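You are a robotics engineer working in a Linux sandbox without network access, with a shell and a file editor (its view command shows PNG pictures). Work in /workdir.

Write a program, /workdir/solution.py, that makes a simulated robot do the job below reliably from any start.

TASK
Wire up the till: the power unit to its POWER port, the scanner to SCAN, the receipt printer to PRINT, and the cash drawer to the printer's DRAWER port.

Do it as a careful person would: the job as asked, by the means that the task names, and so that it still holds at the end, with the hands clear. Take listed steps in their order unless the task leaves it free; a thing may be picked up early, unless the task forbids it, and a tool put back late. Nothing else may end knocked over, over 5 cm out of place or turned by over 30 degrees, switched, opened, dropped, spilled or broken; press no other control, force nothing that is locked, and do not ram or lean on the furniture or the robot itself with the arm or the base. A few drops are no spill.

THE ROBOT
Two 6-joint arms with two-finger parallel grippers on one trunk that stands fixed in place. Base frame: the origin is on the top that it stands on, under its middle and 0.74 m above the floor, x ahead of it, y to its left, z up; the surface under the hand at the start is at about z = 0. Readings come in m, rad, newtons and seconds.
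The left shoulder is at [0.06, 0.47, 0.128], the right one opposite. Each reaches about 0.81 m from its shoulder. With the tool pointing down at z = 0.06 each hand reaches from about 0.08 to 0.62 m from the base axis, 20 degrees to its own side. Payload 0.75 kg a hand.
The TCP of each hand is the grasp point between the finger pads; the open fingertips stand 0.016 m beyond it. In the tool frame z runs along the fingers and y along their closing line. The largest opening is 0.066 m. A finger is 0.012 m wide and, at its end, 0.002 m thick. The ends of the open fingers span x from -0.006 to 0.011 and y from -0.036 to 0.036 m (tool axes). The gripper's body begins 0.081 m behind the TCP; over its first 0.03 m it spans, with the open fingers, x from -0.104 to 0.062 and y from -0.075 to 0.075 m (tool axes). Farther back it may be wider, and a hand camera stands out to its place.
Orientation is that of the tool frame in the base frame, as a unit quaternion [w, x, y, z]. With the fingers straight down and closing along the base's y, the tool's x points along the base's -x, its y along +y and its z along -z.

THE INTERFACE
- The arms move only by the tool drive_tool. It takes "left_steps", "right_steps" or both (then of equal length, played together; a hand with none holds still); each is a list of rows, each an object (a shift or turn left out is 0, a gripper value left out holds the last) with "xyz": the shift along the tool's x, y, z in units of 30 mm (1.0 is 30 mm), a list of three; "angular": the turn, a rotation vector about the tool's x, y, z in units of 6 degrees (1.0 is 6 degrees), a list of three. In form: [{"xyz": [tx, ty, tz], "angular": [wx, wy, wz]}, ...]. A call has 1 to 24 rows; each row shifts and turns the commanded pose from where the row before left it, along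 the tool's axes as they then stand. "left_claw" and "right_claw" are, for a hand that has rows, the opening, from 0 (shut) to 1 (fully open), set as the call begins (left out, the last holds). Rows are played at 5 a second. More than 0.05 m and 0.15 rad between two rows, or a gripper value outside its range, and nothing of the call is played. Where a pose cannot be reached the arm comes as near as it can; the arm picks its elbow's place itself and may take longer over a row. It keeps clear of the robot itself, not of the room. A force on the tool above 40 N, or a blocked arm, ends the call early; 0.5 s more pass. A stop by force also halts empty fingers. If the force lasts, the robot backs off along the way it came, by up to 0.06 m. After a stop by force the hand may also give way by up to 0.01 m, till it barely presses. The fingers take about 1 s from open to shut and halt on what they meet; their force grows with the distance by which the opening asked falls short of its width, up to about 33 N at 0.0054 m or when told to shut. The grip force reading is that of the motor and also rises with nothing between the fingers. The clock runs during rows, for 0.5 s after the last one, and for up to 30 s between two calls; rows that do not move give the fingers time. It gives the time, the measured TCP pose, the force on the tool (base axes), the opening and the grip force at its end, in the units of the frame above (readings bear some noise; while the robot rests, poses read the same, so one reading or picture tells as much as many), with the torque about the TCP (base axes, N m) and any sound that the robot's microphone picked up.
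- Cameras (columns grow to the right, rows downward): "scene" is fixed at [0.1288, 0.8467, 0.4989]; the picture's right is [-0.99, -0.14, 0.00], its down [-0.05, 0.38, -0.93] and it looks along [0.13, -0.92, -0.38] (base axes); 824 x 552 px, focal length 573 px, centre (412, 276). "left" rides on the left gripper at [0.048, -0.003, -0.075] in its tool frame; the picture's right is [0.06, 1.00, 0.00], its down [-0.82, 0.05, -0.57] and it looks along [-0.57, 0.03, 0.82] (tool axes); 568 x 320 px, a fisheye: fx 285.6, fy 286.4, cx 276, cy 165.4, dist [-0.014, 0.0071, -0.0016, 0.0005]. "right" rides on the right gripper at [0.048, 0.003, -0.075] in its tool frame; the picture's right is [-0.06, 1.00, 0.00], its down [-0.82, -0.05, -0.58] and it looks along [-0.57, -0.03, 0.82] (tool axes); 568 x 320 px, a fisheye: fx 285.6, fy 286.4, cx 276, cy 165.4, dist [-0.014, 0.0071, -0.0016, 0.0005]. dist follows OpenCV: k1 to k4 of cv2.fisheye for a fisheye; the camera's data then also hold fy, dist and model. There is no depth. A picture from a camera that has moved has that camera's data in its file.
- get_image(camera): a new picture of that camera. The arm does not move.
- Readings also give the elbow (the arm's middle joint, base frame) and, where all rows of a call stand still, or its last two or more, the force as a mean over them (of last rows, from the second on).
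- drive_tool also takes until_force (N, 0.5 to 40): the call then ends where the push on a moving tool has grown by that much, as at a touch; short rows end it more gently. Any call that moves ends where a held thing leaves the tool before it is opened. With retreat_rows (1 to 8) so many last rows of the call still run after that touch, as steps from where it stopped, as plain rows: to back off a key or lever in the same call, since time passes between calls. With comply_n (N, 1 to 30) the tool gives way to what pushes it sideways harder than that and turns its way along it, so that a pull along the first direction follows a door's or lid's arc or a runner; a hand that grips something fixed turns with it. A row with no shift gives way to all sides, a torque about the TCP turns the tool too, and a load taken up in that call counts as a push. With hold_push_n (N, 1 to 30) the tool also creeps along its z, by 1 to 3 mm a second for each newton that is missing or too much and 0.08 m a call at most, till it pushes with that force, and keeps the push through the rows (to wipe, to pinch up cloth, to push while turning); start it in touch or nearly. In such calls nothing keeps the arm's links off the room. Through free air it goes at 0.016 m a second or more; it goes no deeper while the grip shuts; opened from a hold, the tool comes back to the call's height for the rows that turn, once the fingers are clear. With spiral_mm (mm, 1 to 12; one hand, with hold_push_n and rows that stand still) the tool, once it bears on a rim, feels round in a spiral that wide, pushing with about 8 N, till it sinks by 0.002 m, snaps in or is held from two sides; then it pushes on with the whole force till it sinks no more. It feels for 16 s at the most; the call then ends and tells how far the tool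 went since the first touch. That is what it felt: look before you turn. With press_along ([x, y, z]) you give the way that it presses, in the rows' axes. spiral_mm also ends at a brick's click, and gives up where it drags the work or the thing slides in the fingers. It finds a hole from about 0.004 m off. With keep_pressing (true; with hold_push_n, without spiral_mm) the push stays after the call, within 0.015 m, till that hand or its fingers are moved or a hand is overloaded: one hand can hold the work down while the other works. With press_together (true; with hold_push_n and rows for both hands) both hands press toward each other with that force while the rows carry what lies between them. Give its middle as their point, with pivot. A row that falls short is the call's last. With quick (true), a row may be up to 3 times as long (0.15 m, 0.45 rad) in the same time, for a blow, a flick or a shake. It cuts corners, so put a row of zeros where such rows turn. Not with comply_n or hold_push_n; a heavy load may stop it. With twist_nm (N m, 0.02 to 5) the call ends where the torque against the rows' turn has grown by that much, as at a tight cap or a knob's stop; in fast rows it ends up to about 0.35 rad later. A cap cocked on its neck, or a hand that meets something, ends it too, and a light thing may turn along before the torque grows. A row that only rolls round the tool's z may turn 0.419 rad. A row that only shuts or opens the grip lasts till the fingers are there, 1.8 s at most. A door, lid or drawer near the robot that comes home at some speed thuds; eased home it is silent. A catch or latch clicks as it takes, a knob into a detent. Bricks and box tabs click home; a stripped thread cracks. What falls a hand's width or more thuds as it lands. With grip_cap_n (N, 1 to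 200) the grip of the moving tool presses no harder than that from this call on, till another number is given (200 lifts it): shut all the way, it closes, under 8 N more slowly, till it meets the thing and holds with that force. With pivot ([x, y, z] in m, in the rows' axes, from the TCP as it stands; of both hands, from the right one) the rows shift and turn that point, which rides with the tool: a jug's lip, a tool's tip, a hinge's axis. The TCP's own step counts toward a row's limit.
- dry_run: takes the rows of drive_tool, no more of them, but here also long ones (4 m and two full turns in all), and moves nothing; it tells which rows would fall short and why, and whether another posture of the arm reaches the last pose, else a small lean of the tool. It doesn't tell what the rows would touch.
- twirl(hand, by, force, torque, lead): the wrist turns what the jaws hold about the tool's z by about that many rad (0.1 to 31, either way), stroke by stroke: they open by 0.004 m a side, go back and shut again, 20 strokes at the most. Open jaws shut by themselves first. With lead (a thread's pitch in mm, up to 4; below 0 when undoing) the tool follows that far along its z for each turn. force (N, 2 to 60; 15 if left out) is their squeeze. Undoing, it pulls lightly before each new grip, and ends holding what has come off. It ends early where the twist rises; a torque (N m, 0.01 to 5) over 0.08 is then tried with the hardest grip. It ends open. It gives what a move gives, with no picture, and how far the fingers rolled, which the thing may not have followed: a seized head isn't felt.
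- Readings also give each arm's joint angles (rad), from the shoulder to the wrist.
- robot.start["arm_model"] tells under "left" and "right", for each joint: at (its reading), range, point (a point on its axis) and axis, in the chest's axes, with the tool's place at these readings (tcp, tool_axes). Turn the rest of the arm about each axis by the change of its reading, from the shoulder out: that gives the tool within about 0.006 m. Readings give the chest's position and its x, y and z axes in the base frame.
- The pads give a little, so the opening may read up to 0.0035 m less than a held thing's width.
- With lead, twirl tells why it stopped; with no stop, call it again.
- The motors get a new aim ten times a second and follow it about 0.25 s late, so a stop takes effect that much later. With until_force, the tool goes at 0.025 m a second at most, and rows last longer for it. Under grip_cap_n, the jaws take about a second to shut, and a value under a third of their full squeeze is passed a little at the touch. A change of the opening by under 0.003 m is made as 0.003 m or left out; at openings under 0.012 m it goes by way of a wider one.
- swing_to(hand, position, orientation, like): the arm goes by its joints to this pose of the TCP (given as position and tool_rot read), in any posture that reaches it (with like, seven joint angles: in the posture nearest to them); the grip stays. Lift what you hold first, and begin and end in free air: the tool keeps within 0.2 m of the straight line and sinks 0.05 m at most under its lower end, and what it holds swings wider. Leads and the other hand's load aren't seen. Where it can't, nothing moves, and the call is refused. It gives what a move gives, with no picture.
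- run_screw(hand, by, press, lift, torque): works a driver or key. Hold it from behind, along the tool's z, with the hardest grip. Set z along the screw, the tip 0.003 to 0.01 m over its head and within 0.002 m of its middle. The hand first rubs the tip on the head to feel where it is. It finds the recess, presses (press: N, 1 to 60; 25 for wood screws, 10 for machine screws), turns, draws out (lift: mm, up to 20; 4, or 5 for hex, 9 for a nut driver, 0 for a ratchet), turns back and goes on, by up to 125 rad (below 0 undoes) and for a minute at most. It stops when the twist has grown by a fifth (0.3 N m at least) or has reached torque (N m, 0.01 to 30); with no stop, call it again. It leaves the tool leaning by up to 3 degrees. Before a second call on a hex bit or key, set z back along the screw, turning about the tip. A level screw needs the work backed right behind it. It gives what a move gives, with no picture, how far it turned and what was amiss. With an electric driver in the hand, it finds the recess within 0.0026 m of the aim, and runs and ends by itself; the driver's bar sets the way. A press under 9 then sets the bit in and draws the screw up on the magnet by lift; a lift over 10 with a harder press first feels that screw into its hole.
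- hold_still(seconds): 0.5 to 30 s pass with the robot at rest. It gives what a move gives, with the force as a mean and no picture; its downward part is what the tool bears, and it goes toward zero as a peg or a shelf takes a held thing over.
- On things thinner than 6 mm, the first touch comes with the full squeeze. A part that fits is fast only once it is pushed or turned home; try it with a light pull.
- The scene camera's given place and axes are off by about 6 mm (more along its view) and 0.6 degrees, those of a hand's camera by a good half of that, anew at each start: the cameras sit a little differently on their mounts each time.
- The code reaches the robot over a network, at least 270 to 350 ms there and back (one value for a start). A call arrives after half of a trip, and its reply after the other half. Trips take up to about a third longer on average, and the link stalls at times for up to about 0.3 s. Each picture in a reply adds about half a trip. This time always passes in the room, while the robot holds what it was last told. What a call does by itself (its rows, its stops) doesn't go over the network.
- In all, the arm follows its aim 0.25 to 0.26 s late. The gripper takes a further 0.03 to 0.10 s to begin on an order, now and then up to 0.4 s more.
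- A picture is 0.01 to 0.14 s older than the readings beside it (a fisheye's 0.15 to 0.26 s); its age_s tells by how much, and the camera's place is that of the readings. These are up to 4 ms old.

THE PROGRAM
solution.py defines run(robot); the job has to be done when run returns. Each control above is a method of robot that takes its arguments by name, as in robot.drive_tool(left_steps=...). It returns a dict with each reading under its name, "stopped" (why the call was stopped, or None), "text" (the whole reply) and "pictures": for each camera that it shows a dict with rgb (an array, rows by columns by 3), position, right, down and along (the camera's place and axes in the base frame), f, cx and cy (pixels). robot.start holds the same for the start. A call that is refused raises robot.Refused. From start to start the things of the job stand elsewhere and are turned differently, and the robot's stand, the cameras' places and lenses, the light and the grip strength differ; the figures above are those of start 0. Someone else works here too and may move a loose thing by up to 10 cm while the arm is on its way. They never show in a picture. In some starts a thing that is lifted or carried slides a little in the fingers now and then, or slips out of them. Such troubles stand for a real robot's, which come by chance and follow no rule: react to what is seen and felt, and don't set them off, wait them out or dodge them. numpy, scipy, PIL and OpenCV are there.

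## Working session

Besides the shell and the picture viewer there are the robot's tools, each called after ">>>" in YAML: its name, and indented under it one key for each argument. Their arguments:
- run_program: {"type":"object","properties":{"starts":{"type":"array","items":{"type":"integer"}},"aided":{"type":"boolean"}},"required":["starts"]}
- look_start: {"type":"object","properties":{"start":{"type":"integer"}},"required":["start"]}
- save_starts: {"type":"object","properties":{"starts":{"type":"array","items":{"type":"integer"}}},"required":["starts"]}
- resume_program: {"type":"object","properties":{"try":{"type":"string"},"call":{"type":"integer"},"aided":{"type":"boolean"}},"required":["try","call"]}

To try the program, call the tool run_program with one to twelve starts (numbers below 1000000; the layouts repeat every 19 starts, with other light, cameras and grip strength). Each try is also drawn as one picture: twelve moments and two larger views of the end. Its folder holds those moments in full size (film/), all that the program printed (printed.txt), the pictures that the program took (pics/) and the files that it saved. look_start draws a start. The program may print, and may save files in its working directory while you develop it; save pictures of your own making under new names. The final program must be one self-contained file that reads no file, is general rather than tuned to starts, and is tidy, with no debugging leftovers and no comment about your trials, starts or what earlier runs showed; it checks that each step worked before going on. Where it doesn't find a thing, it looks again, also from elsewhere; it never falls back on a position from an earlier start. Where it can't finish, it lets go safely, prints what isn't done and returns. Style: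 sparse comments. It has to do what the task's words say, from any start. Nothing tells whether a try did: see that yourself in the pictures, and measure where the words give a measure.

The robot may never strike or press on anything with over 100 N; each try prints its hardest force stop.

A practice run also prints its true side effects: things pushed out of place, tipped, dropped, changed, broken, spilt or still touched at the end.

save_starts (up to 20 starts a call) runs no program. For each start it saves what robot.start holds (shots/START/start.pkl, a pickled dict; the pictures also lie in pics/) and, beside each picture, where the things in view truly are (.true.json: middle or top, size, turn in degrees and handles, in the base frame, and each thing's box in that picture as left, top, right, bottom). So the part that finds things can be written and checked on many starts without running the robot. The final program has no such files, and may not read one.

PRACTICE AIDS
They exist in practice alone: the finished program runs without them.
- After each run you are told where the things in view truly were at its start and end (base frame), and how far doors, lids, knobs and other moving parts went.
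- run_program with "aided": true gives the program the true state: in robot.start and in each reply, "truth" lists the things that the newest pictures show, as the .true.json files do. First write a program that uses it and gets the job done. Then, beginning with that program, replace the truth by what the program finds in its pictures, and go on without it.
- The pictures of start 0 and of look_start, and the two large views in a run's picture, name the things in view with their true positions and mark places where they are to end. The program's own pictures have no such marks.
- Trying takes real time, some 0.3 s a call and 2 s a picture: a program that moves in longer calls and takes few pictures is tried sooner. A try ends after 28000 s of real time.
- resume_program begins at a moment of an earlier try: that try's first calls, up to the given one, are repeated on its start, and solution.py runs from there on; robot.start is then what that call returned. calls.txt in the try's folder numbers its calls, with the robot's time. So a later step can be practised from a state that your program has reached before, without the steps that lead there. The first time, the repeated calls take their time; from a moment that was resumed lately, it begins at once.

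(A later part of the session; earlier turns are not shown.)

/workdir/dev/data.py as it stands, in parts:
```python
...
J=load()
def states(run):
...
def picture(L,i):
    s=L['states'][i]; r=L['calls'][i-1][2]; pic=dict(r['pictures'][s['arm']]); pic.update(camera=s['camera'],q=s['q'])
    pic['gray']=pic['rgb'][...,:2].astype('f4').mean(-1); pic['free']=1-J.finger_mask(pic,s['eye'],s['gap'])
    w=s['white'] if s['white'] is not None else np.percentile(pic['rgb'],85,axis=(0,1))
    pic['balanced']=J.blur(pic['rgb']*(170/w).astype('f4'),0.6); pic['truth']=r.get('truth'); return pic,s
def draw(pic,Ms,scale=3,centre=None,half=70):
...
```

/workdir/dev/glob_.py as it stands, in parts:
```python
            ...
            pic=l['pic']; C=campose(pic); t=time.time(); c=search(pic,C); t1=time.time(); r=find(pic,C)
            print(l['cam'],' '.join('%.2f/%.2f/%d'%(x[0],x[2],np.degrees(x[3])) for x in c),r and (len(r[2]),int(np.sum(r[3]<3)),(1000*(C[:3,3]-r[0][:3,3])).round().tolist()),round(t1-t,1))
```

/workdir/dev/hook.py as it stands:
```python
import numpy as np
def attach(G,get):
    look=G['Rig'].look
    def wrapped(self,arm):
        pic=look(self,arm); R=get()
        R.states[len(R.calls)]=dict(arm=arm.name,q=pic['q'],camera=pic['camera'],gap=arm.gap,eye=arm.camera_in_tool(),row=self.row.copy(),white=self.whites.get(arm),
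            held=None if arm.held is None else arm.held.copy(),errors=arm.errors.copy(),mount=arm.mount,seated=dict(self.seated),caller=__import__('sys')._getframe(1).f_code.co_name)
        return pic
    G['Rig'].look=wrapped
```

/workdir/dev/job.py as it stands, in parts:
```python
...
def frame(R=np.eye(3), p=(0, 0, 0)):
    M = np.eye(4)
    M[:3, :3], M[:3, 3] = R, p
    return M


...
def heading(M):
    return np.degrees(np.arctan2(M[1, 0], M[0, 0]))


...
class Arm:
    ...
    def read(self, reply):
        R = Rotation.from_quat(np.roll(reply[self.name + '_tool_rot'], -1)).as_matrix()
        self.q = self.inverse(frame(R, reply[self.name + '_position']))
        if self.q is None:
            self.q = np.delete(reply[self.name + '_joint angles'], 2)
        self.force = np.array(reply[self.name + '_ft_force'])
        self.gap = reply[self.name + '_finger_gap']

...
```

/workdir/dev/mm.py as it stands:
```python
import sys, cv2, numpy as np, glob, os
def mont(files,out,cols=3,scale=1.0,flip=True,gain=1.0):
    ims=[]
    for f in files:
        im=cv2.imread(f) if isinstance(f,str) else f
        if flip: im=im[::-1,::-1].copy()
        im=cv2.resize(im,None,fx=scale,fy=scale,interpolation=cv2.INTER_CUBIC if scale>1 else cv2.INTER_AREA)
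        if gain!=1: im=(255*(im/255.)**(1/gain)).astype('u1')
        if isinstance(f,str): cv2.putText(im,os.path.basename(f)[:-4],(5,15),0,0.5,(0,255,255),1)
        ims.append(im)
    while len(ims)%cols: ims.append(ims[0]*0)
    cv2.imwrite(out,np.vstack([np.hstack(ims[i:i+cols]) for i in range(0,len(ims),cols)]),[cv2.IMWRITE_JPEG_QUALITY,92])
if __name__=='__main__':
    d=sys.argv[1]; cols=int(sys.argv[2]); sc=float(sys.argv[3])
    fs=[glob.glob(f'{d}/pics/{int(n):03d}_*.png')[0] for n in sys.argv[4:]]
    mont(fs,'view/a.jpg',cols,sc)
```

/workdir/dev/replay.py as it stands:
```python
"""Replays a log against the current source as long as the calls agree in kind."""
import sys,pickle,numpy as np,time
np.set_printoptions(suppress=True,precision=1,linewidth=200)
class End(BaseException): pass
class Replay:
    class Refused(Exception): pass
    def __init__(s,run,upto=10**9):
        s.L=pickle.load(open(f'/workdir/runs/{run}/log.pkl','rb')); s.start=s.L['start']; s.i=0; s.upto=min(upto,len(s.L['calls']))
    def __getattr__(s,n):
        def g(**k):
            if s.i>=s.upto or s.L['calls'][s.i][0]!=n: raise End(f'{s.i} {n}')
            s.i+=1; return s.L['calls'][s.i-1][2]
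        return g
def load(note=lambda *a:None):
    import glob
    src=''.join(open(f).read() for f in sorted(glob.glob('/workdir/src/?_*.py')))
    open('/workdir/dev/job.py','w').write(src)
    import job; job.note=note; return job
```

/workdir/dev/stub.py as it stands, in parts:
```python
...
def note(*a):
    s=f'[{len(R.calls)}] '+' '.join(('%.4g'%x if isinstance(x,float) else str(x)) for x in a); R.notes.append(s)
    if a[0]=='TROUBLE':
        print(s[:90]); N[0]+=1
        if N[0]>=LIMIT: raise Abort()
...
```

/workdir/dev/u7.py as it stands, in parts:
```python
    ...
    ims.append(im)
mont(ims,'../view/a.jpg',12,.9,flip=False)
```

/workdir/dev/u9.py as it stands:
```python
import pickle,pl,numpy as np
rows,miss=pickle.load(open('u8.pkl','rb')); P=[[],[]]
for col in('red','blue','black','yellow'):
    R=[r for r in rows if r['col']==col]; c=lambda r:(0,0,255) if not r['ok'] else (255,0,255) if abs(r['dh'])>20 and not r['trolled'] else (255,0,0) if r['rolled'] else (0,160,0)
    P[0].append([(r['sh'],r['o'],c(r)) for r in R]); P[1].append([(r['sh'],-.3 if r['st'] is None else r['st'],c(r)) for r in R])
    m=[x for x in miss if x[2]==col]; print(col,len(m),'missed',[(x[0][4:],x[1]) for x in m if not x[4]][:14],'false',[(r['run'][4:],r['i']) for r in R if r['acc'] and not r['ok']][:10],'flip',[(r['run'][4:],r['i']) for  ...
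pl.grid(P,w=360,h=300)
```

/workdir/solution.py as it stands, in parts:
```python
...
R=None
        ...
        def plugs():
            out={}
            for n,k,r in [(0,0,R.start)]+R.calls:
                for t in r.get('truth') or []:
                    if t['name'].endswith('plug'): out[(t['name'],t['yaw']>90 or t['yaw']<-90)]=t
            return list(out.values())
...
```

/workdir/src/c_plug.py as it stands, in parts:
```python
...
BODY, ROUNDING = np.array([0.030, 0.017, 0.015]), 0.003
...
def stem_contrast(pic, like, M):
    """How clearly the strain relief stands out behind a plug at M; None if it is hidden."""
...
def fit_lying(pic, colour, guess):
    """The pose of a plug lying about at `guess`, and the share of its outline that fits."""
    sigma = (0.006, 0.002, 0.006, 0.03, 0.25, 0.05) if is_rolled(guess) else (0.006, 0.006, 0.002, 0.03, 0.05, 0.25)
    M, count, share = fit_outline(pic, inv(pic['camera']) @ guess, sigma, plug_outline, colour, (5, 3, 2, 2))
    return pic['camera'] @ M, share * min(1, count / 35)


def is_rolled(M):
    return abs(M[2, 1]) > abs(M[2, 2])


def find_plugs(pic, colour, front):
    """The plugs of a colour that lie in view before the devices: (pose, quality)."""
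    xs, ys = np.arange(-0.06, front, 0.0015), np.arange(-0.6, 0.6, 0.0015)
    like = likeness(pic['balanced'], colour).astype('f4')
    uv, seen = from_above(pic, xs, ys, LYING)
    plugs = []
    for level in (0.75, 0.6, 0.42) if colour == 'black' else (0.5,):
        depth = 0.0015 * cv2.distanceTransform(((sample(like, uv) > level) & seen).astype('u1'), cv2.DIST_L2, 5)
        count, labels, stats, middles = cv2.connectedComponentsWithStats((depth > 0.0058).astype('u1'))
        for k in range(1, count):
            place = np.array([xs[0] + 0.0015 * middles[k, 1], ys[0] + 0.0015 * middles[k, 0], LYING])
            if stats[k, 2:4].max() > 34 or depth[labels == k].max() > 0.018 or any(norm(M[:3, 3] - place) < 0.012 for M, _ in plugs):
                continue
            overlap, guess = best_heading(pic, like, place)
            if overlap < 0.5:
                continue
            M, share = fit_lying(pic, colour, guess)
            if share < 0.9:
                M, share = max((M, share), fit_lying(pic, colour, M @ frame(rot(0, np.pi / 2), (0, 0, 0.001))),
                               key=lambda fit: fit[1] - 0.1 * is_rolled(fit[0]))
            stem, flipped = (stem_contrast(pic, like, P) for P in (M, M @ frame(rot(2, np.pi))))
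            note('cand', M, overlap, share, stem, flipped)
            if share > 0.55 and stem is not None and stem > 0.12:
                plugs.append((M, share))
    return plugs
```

View /workdir/view/a.png

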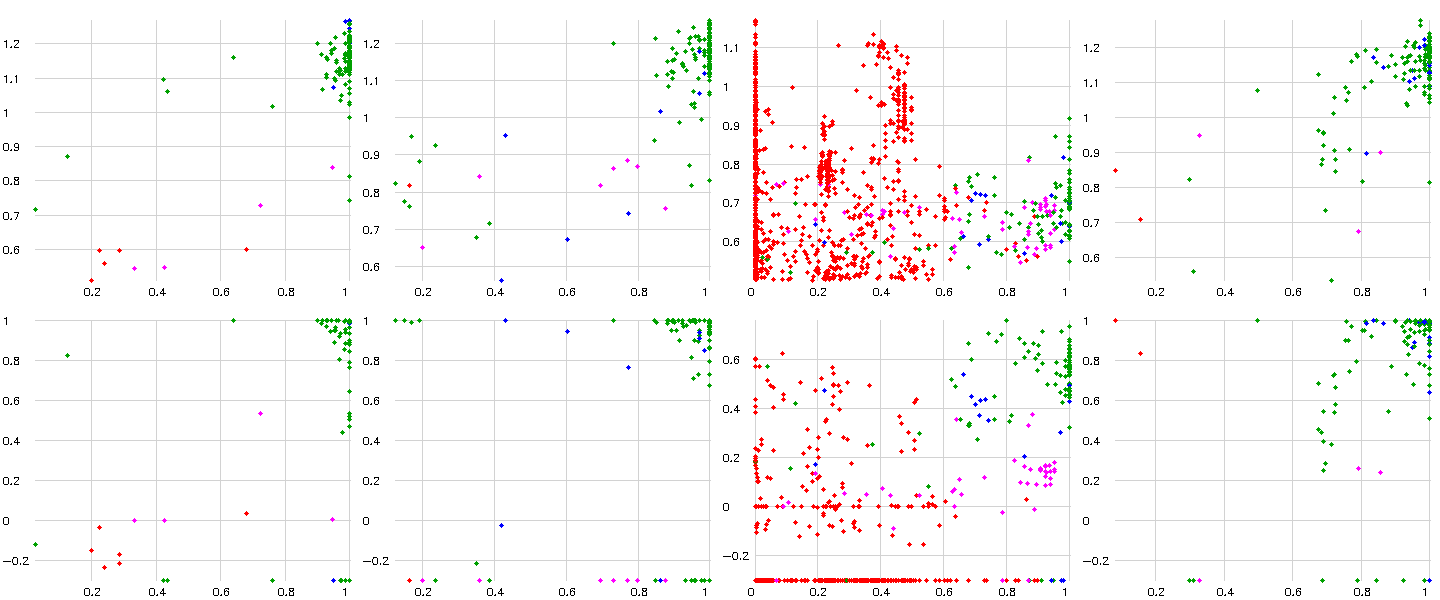

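```bash
cd /workdir; python3 - <<'P'
p='src/c_plug.py'; s=open(p).read()
old=s[s.index("            if overlap < 0.5:"):s.index("    return plugs")]
new='''            if overlap < 0.4:
                continue
            M, share = fit_lying(pic, colour, guess)
            if share < 0.15:
                continue
            M = max(M, M @ frame(rot(2, np.pi)), key=lambda P: stem_contrast(pic, like, P) or 0.2)
            fits = [fit_lying(pic, colour, level_pose(M, rolled)) for rolled in (False, True)]
            M, share = max(fits, key=lambda fit: fit[1] - 0.12 * is_rolled(fit[0]))
            stem = stem_contrast(pic, like, M)
            note('cand', M, overlap, share, stem, fits)
            if share > 0.58 and (stem or 0) > 0.28:
                plugs.append((M, share))
'''
s=s.replace(old,new)
s=s.replace('''def find_plugs(''','''def level_pose(M, rolled):
    """A plug that lies flat or on its side, with the place and heading of M."""
    return frame(rot(2, np.radians(heading(M))) @ rot(0, np.pi / 2 * rolled), (*M[:2, 3], BODY[2 - rolled] / 2))


def find_plugs(''')
open(p,'w').write(s)
P
cd dev; python3 u8.py 016 015; python3 u9.py; cat > u10.py <<'P'
from data import *
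from mm import mont
rows,miss=pickle.load(open('u8.pkl','rb')); ims=[]
items=[(x[0],x[1],x[2],np.array(x[3]),'miss') for x in miss if not x[4]]+[(r['run'],r['i'],r['col'],r['M'][:3,3],'false' if not r['ok'] else 'flip' if abs(r['dh'])>20 else 'roll') for r in rows if r['acc'] and (not r['ok'] or (abs(r['dh'])>20 and not r['trolled']) or (r['rolled']!=r['trolled'] and r['d']<.22))]
for run,i,col,p,why in items[:18]:
    pic,s=picture(states(run),i); R=[r for r in rows if (r['run'],r['i'],r['col'])==(run,i,col) and J.norm(r['M'][:3,3]-p)<.02]
    im=draw(pic,[(r['M'],(0,255,0)) for r in R[:1]],3,p,48); cv2.putText(im,f'{run[9:]} {i} {why} '+' '.join('%.2f/%.2f'%(r['sh'],r['st'] or 0) for r in R[:2]),(2,14),0,.45,(0,255,255),1); ims.append(im)
mont(ims,'../view/a.jpg',6,1,flip=False)
P
python3 u10.py
```

```text
58.63280272483826
red 93 missed [] false [] flip [('start0', 32), ('start24', 48)]
blue 94 missed [('start21', 44)] false [] flip []
black 89 missed [('start20', 50), ('start20', 62), ('start22', 72)] false [('start22', 63)] flip [('start25', 44)]
yellow 94 missed [] false [] flip [('start30', 61)]
```

View /workdir/view/a.jpg

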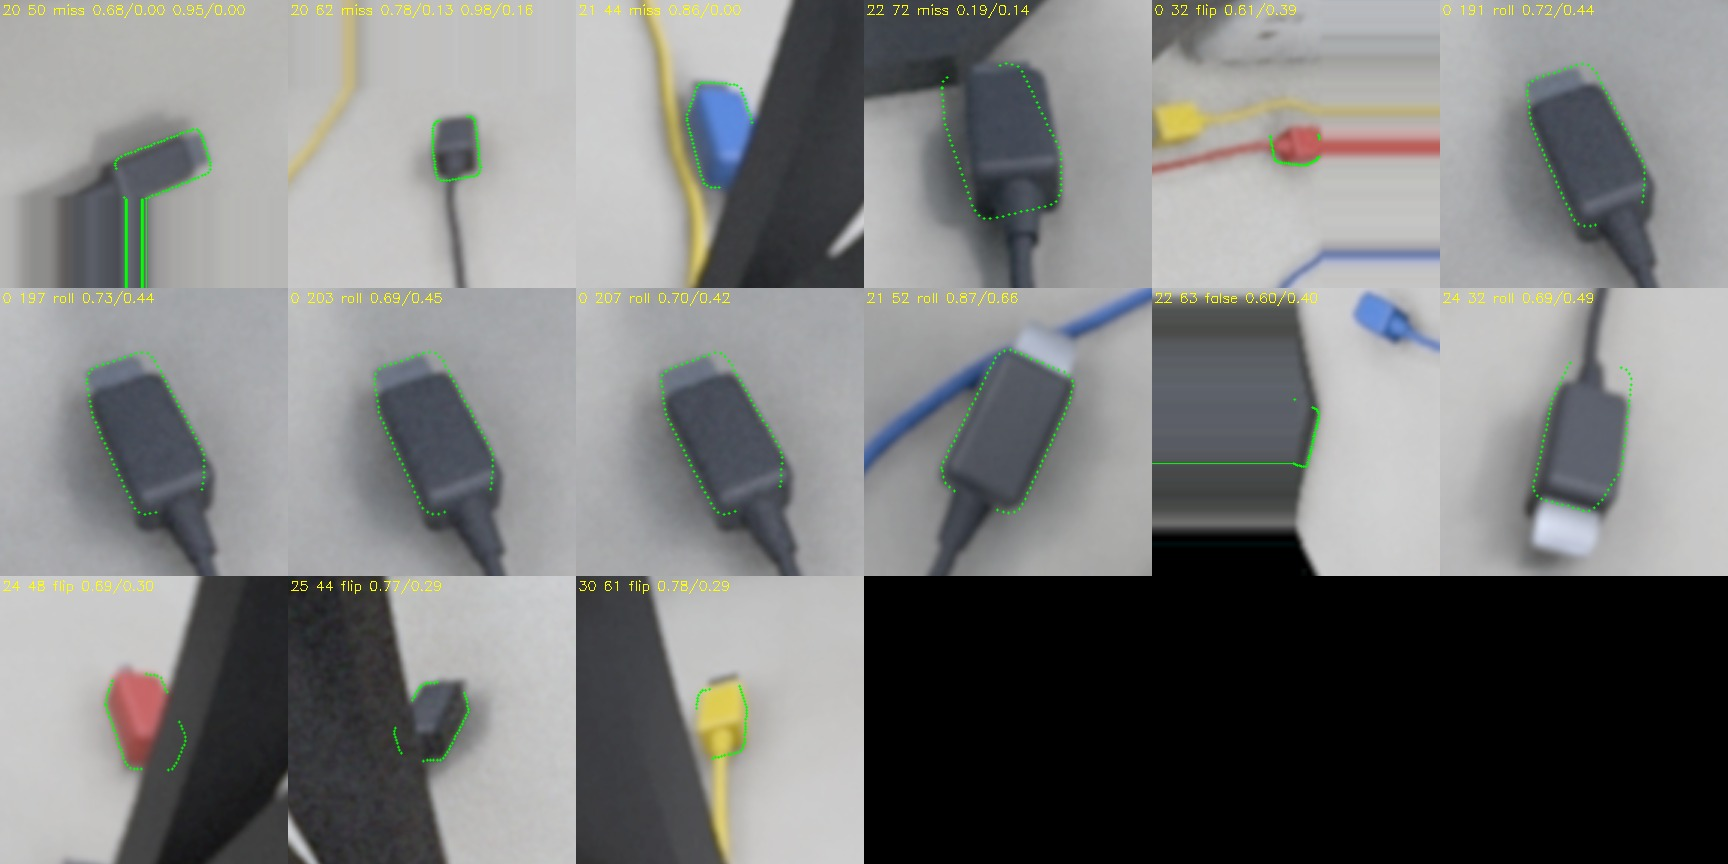

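```bash
cd /workdir/dev; python3 - <<'P'
from data import *
from mm import mont
ims=[]
for run,i in (('016_start24',48),('016_start25',44),('015_start0',57),('015_start0',118)):
    pic,s=picture(states(run),i); im=(255*(np.clip(pic['balanced'][...,::-1],0,255)/255)**.5).astype('u1').copy()
    c,_=cv2.findContours(pic['free'],cv2.RETR_LIST,cv2.CHAIN_APPROX_NONE); cv2.drawContours(im,c,-1,(0,255,0),1); ims.append(im)
mont(ims,'../view/a.jpg',2,1.3)
P
```

```text
(no output)
```

View /workdir/view/a.jpg

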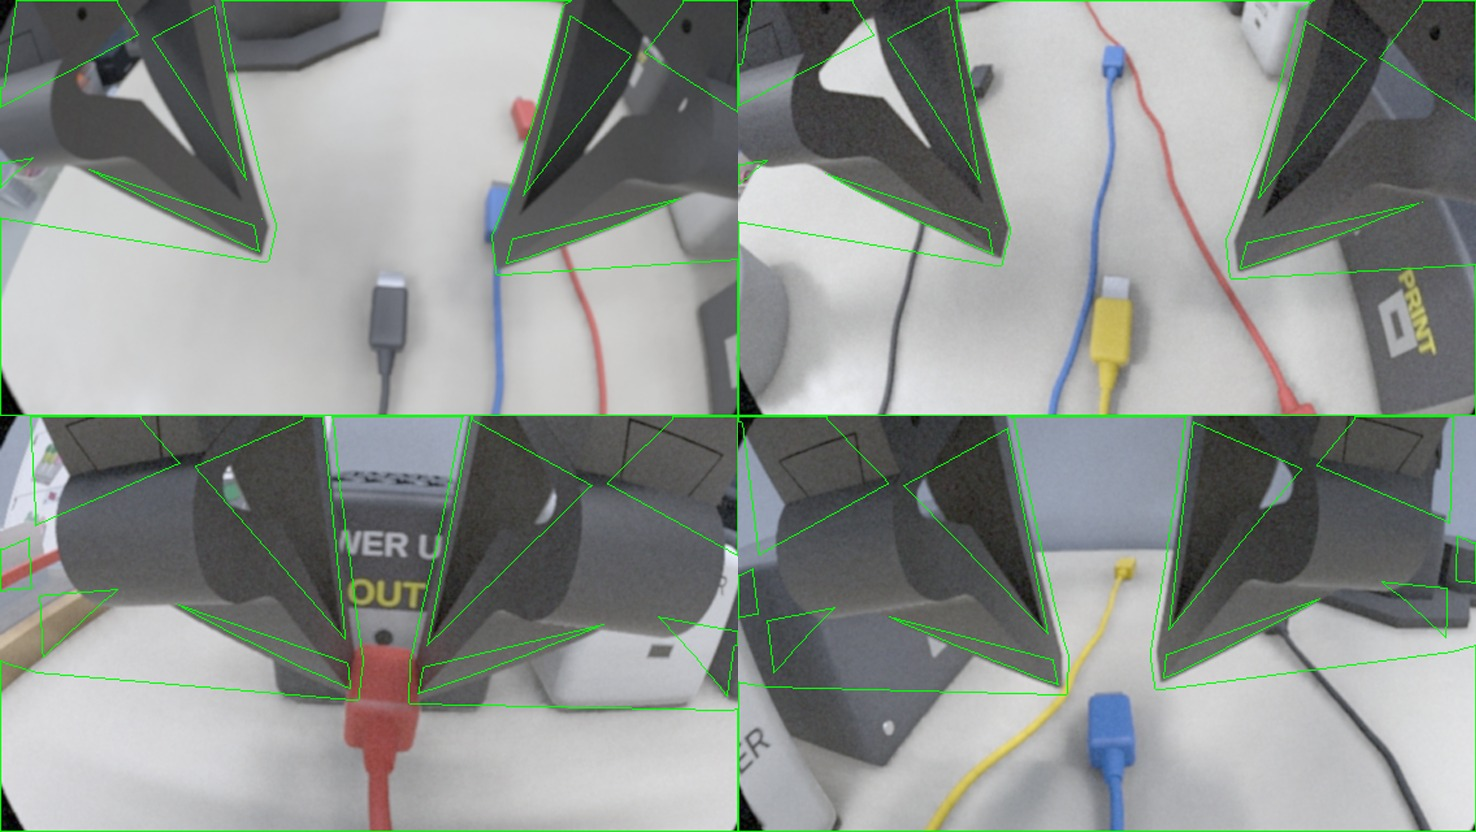

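```bash
cd /workdir; wc -l src/*.py; cat src/a_geom.py src/b_face.py
```

```text
   91 src/a_geom.py
  191 src/b_face.py
  190 src/c_plug.py
  125 src/d_arm.py
  229 src/e_rig.py
  420 src/f_job.py
 1246 total
"""Wires up the till with two arms, guided by the hand cameras. Lengths in m unless marked."""
import functools
import itertools

import cv2
import numpy as np
from numpy.linalg import inv, norm
from scipy.spatial.transform import Rotation

# ---------------------------------------------------------------- geometry


def rot(axis, angle):
    c, s = np.cos(angle), np.sin(angle)
    i, j = (axis + 1) % 3, (axis + 2) % 3
    R = np.eye(3)
    R[i, i], R[i, j], R[j, i], R[j, j] = c, -s, s, c
    return R


def frame(R=np.eye(3), p=(0, 0, 0)):
    M = np.eye(4)
    M[:3, :3], M[:3, 3] = R, p
    return M


def shift(x=0.0, y=0.0, z=0.0):
    return frame(p=(x, y, z))


def apply(M, points):
    return np.asarray(points, float) @ M[:3, :3].T + M[:3, 3]


def from_vector(v):
    return frame(cv2.Rodrigues(np.array(v[3:6], float))[0], v[:3])


def to_vector(M):
    return np.r_[M[:3, 3], Rotation.from_matrix(M[:3, :3]).as_rotvec()]


def tool_pose(x, y, z, yaw=0.0, tilt=0.0, lean=0.0):
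    """Fingers down, then tilted towards the heading `yaw` and leant about it (degrees)."""
    R = rot(2, np.radians(yaw)) @ rot(0, np.radians(lean)) @ rot(1, -np.radians(tilt))
    return frame(R @ np.diag([-1.0, 1, -1]), (x, y, z))


def tool_numbers(M):
    yaw, lean, tilt = Rotation.from_matrix(M[:3, :3] @ np.diag([-1.0, 1, -1])).as_euler('ZXY', degrees=True)
    return np.r_[M[:3, 3], yaw, -tilt, lean]


def heading(M):
    return np.degrees(np.arctan2(M[1, 0], M[0, 0]))


def wrap(degrees):
    return (degrees + 180) % 360 - 180


def jacobian(f, v, step=1e-6):
    r = f(v)
    return r, np.stack([(f(v + step * e) - r) / step for e in np.eye(len(v))], -1)


# ---------------------------------------------------------------- pictures


def camera_pose(pic):
    u, _, v = np.linalg.svd(np.array([pic['right'], pic['down'], pic['along']]).T)
    return frame(u @ v, pic['position'])


def project(pic, X):
    r = np.hypot(X[..., 0], X[..., 1]) + 1e-12
    t = np.arctan2(r, X[..., 2])
    k, t2 = pic['dist'], t * t
    s = t * (1 + t2 * (k[0] + t2 * (k[1] + t2 * (k[2] + t2 * k[3])))) / r
    return np.stack([pic['cx'] + pic['f'] * s * X[..., 0], pic['cy'] + pic['fy'] * s * X[..., 1]], -1)


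def sample(image, uv, how=cv2.INTER_LINEAR):
    uv = uv.astype('f4')
    return cv2.remap(image, uv[..., 0], uv[..., 1], how)


def blur(image, sigma):
    return cv2.GaussianBlur(image, (0, 0), sigma)


# ---------------------------------------------------------------- the devices' faces
# Row frame: origin at the SCAN port, x into the devices, y to the left, z up.


def arc(x, y, a, b, start, end):
    t = np.radians(np.linspace(start, end, 13))
    return list(zip(x + a * np.cos(t), y + b * np.sin(t)))


CAP = 688
GLYPHS = {
    ' ': (278, []),
    'A': (722, [[(75, 0), (345, CAP), (377, CAP), (647, 0)], [(190, 230), (532, 230)]]),
    'C': (722, [arc(378, 344, 265, 296, 32, 328)]),
    'D': (722, [[(140, 55), (140, 633)] + arc(340, 344, 268, 289, 90, -90) + [(140, 55)]]),
    'E': (667, [[(560, 633), (140, 633), (140, 55), (570, 55)], [(140, 350), (525, 350)]]),
    'H': (722, [[(140, 0), (140, CAP)], [(583, 0), (583, CAP)], [(140, 355), (583, 355)]]),
    'I': (278, [[(139, 0), (139, CAP)]]),
    'K': (722, [[(140, 0), (140, CAP)], [(590, CAP), (200, 300)], [(340, 390), (630, 0)]]),
    'L': (611, [[(140, CAP), (140, 55), (520, 55)]]),
    'N': (722, [[(130, 0), (130, CAP), (170, CAP), (555, 0), (590, 0), (590, CAP)]]),
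    'O': (778, [arc(389, 344, 275, 296, 0, 180) + arc(389, 344, 275, 296, 180, 360)]),
    'P': (667, [[(140, 0), (140, 633)] + arc(380, 465, 180, 168, 90, -90) + [(140, 297)]]),
    'R': (722, [[(140, 0), (140, 633)] + arc(410, 475, 185, 158, 90, -90) + [(140, 317)], [(400, 317), (610, 0)]]),
    'S': (667, [arc(333, 500, 205, 143, 15, 250) + arc(333, 195, 222, 150, 70, -165)]),
    'T': (611, [[(305, 0), (305, 633)], [(70, 633), (540, 633)]]),
    'U': (722, [[(132, CAP)] + arc(361, 270, 229, 222, 180, 360) + [(590, CAP)]]),
    'W': (944, [[(70, CAP), (255, 0), (472, CAP), (690, 0), (874, CAP)]]),
}

# In mm: place along the row, hole (height 0: round), dark housing, labels (text, y, z, width).
PORTS = {
    'OUT': (310, (6.5, 0), True, [('OUT', 0, 16, 25), ('POWER UNIT', 0, 32, 66)]),
    'SCANNER': (195, (13.5, 6), False, [('DATA', 0, 16, 32.6), ('SCANNER', 0, 32, 60.3)]),
    'POWER': (70, (6.5, 0), True, [('POWER', 0, 16, 41.8)]),
    'SCAN': (0, (13.5, 6), True, [('SCAN', 0, 16, 33.1), ('TILL', 0, 36.3, 32.8)]),
    'PRINT': (-70, (13.5, 6), True, [('PRINT', 0, 16, 41.6)]),
    'PRINTER': (-177, (13.5, 6), False, [('DATA', 0, 16, 32.6), ('RECEIPT PRINTER', -33, 48, 106.9)]),
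    'DRAWER': (-243, (13, 9.5), False, [('DRAWER', 0, 16, 49.4)]),
    'LOCK': (-375, (13, 9.5), True, [('LOCK', 0, 16, 33.3), ('CASH DRAWER', -30, 36, 88.4)]),
}
PORT_HEIGHT = 0.032
PLATE = (28.2, 20)
LEFT, RIGHT, TOP, BOTTOM, GRAIN = 55, -90, 60, -20, 0.5


@functools.lru_cache(None)
def drawing(port):
    """The expected look of the face round a port, and its cells (y, z, half width, half height)."""
    _, (width, height), dark, labels = PORTS[port]
    s = 4 / GRAIN
    image, cells = np.zeros((int((TOP - BOTTOM) * s), int((LEFT - RIGHT) * s)), 'u1'), []

    def pixel(y, z):
        return np.round(16 * (np.stack([LEFT - np.asarray(y), TOP - np.asarray(z)], -1) * s - 0.5)).astype('i4')

    def box(w, h, value):
        y, z = np.array([[1, 1, -1, -1], [1, -1, -1, 1]]) * [[w / 2 - 0.5 / s], [h / 2 - 0.5 / s]]
        cv2.fillConvexPoly(image, pixel(y, z), value, 8, 4)

    for text, y, z, w in labels:
        unit = w / sum(GLYPHS[c][0] for c in text)
        h, y, ink = CAP * unit, y + w / 2, np.zeros_like(image)
        for advance, strokes in map(GLYPHS.get, text):
            for stroke in map(np.array, strokes):
                line = pixel(y - stroke[:, 0] * unit, z + stroke[:, 1] * unit - h / 2)
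                cv2.polylines(ink, [line], False, 255, round(122 * unit * s), 8, 4)
            if strokes:
                cells.append((y - advance * unit / 2, z, max(advance * unit / 2 + 1, 4), h / 2 + 1.5))
            y -= advance * unit
        band = slice(round((TOP - z - h / 2) * s), round((TOP - z + h / 2) * s))
        image[band] |= ink[band]
    if dark:
        box(*PLATE, 255)
        cells += [(a * PLATE[0] / 2, b * (PLATE[1] / 2 - 1), 4.5, 4.5) for a in (1, -1) for b in (1, -1)]
        cells.append((0, PLATE[1] / 2, 6, 3.5))
    if height:
        box(width, height, 0 if dark else 255)
    else:
        cv2.circle(image, pixel(0, 0), int(16 * (width / 2 * s - 0.5)), 0 if dark else 255, -1, 8, 4)
    cells.append((0, 0, width / 2 + 3, (height or width) / 2 + 3))
    image = cv2.resize(image.astype('f4') / 255, None, fx=0.25, fy=0.25, interpolation=cv2.INTER_AREA)
    return (image if dark else 1 - image), cells


def head_on(pic, camera, x, ys, zs):
    """The picture as seen head-on in the upright plane at x, dithered so that no part is blank."""
    Y, Z = np.meshgrid(ys, zs)
    uv = project(pic, apply(inv(camera), np.stack([np.full_like(Y, x), Y, Z], -1)))
    dither = np.random.default_rng(0).uniform(-0.5, 0.5, Y.shape).astype('f4')
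    return sample(pic['gray'], uv, cv2.INTER_CUBIC) + dither


def correlate(image, pattern):
    return np.clip(np.nan_to_num(cv2.matchTemplate(image, pattern, cv2.TM_CCOEFF_NORMED)), -1, 1)


def match_cells(pic, camera, port, pad):
    """Finds a port's letters and corners within `pad` mm: (point, ray, weight matrix) for each."""
    origin = np.array([0, PORTS[port][0], 0]) / 1000
    seen = apply(inv(camera), origin)
    distance = norm(seen)
    if seen[2] < 0.41 * distance or distance > 0.42:
        return []
    pattern, cells = drawing(port)
    pixel = 1000 * distance / pic['f']
    pattern = blur(pattern, 0.9 * pixel / GRAIN / np.sqrt(max(-camera[0, 3] / distance, 0.3)))
    n, k = int(pad / GRAIN), int(2 / GRAIN)
    ys = LEFT - GRAIN * (np.arange(-n, pattern.shape[1] + n) + 0.5)
    zs = TOP - GRAIN * (np.arange(-n, pattern.shape[0] + n) + 0.5)
    image = head_on(pic, camera, 0, origin[1] + ys / 1000, zs / 1000)
    maps = []
    for y, z, a, b in cells:
        c0, c1, r0, r1 = (int(v / GRAIN) for v in (LEFT - y - a, LEFT - y + a, TOP - z - b, TOP - z + b))
        maps.append(correlate(image[r0:r1 + 2 * n, c0:c1 + 2 * n], pattern[r0:r1, c0:c1]))
    votes = blur((np.clip(2 * np.array(maps) - 1, 0, 1) ** 2).sum(0), 1.0)
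    if votes.max() < (1.6 if pad > 5 else 0.8):
        return []
    r0, c0 = np.maximum(np.array(np.unravel_index(votes.argmax(), votes.shape)) - k, 0)
    found = []
    for (y, z, _, _), scores in zip(cells, maps):
        w = scores[r0:r0 + 2 * k + 1, c0:c0 + 2 * k + 1]
        i, j = np.unravel_index(w.argmax(), w.shape)
        if w[i, j] < 0.78 or not (0 < i < w.shape[0] - 1 and 0 < j < w.shape[1] - 1):
            continue
        w = w[i - 1:i + 2, j - 1:j + 2]
        cross = (w[2, 0] + w[0, 2] - w[2, 2] - w[0, 0]) / 4
        curve = np.array([[2 * w[1, 1] - w[1, 2] - w[1, 0], cross], [cross, 2 * w[1, 1] - w[2, 1] - w[0, 1]]])
        if np.linalg.eigvalsh(curve)[0] < 1e-3:
            continue
        off = np.clip(inv(curve) @ [w[1, 2] - w[1, 0], w[2, 1] - w[0, 1]] / 2, -1, 1) + [c0 + j - n, r0 + i - n]
        point = origin + np.array([0, y, z]) / 1000
        ray = apply(inv(camera), point - np.r_[0, off] * GRAIN / 1000)
        spread = 0.02 * GRAIN ** 2 * (1.01 - w[1, 1]) * inv(curve) + (0.06 ** 2 + (0.12 * pixel) ** 2) * np.eye(2)
        found.append((point, ray, 1000 * np.linalg.cholesky(inv(spread)).T))
    return found


def locate_camera(pic, guess, pad, sigma):
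    """The camera's pose in the row frame: (pose, information from the picture, good cells) or None."""
    prior, v = np.repeat(sigma, 3) ** -2.0, np.zeros(6)
    for pad, slack in ((pad, 4), (4, 1), (2.5, 1)):
        found = [m for port in PORTS for m in match_cells(pic, guess @ from_vector(v), port, pad)]
        if len(found) < 4:
            return None
        points, rays, weights = map(np.array, zip(*found))

        def misses(v):
            camera = guess @ from_vector(v)
            d = rays @ camera[:3, :3].T
            hits = camera[:3, 3] - d * camera[0, 3] / d[:, :1]
            return np.einsum('nij,nj->ni', weights, (hits - points)[:, 1:]) / slack

        for _ in range(12):
            r, J = jacobian(misses, v)
            size = norm(r, axis=1)
            w = 1 / (1 + (size / max(2.0, 1.2 * np.median(size))) ** 2)
            information = np.einsum('n,nia,nib->ab', w, J, J)
            v = v - np.linalg.solve(information + np.diag(prior), np.einsum('n,nia,ni->a', w, J, r) + prior * v)
    return guess @ from_vector(v), information, int(np.sum(size < 3))


def search_till(pic, camera):
    """Like locate_camera, but knowing only the camera's rough pose in the base frame."""
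    def sharpen(image):
        return blur(image, 0.9) - blur(image, 2.5)

    parts = []
    for port in ('POWER', 'SCAN', 'PRINT'):
        pattern = sharpen(cv2.resize(drawing(port)[0], None, fx=GRAIN, fy=GRAIN, interpolation=cv2.INTER_AREA))
        for z, a, b in [(round(z), round(w / 2 + 3), 7) for _, _, z, w in PORTS[port][3]] + [(0, 17, 12)]:
            parts.append((pattern[TOP - z - b:TOP - z + b, LEFT - a:LEFT + a], 100 + PORTS[port][0] + a, z + b))
    (x, y, z), depth = camera[:3, 3], 0.25
    flat = head_on(pic, camera, x + depth, y + 0.3 - np.arange(600) / 1000, z + 0.1 - np.arange(600) / 1000)
    guesses = []
    for scale in np.exp(np.arange(*np.log([(0.25 - x) / depth, (0.47 - x) / depth]), 0.05)):
        for roll in np.radians((-6, -3, 0, 3, 6)):
            A = scale * rot(2, -roll)[:2, :2]
            image = sharpen(cv2.warpAffine(flat, np.c_[A, [300, 120 - 1000 * z] - A @ [300, 100]], (600, 150)))
            votes = np.zeros((200, 800), 'f4')
            for pattern, c, r in parts:
                m = np.maximum(correlate(image, pattern) - 0.45, 0) ** 2
                votes[r:r + m.shape[0], c:c + m.shape[1]] += cv2.dilate(m, np.ones((5, 7)))
            r, c = np.unravel_index(votes.argmax(), votes.shape)
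            place = (-scale * depth, (c - 400) / 1000, z - 0.12 + r / 1000)
            guesses.append((votes[r, c], frame(rot(0, -roll) @ camera[:3, :3], place)))
    guesses.sort(key=lambda g: -g[0])
    fits = [locate_camera(pic, guess, 8, (0.03, 0.07)) for _, guess in guesses[:4]]
    return max(filter(None, fits), key=lambda fit: fit[2], default=None)
```

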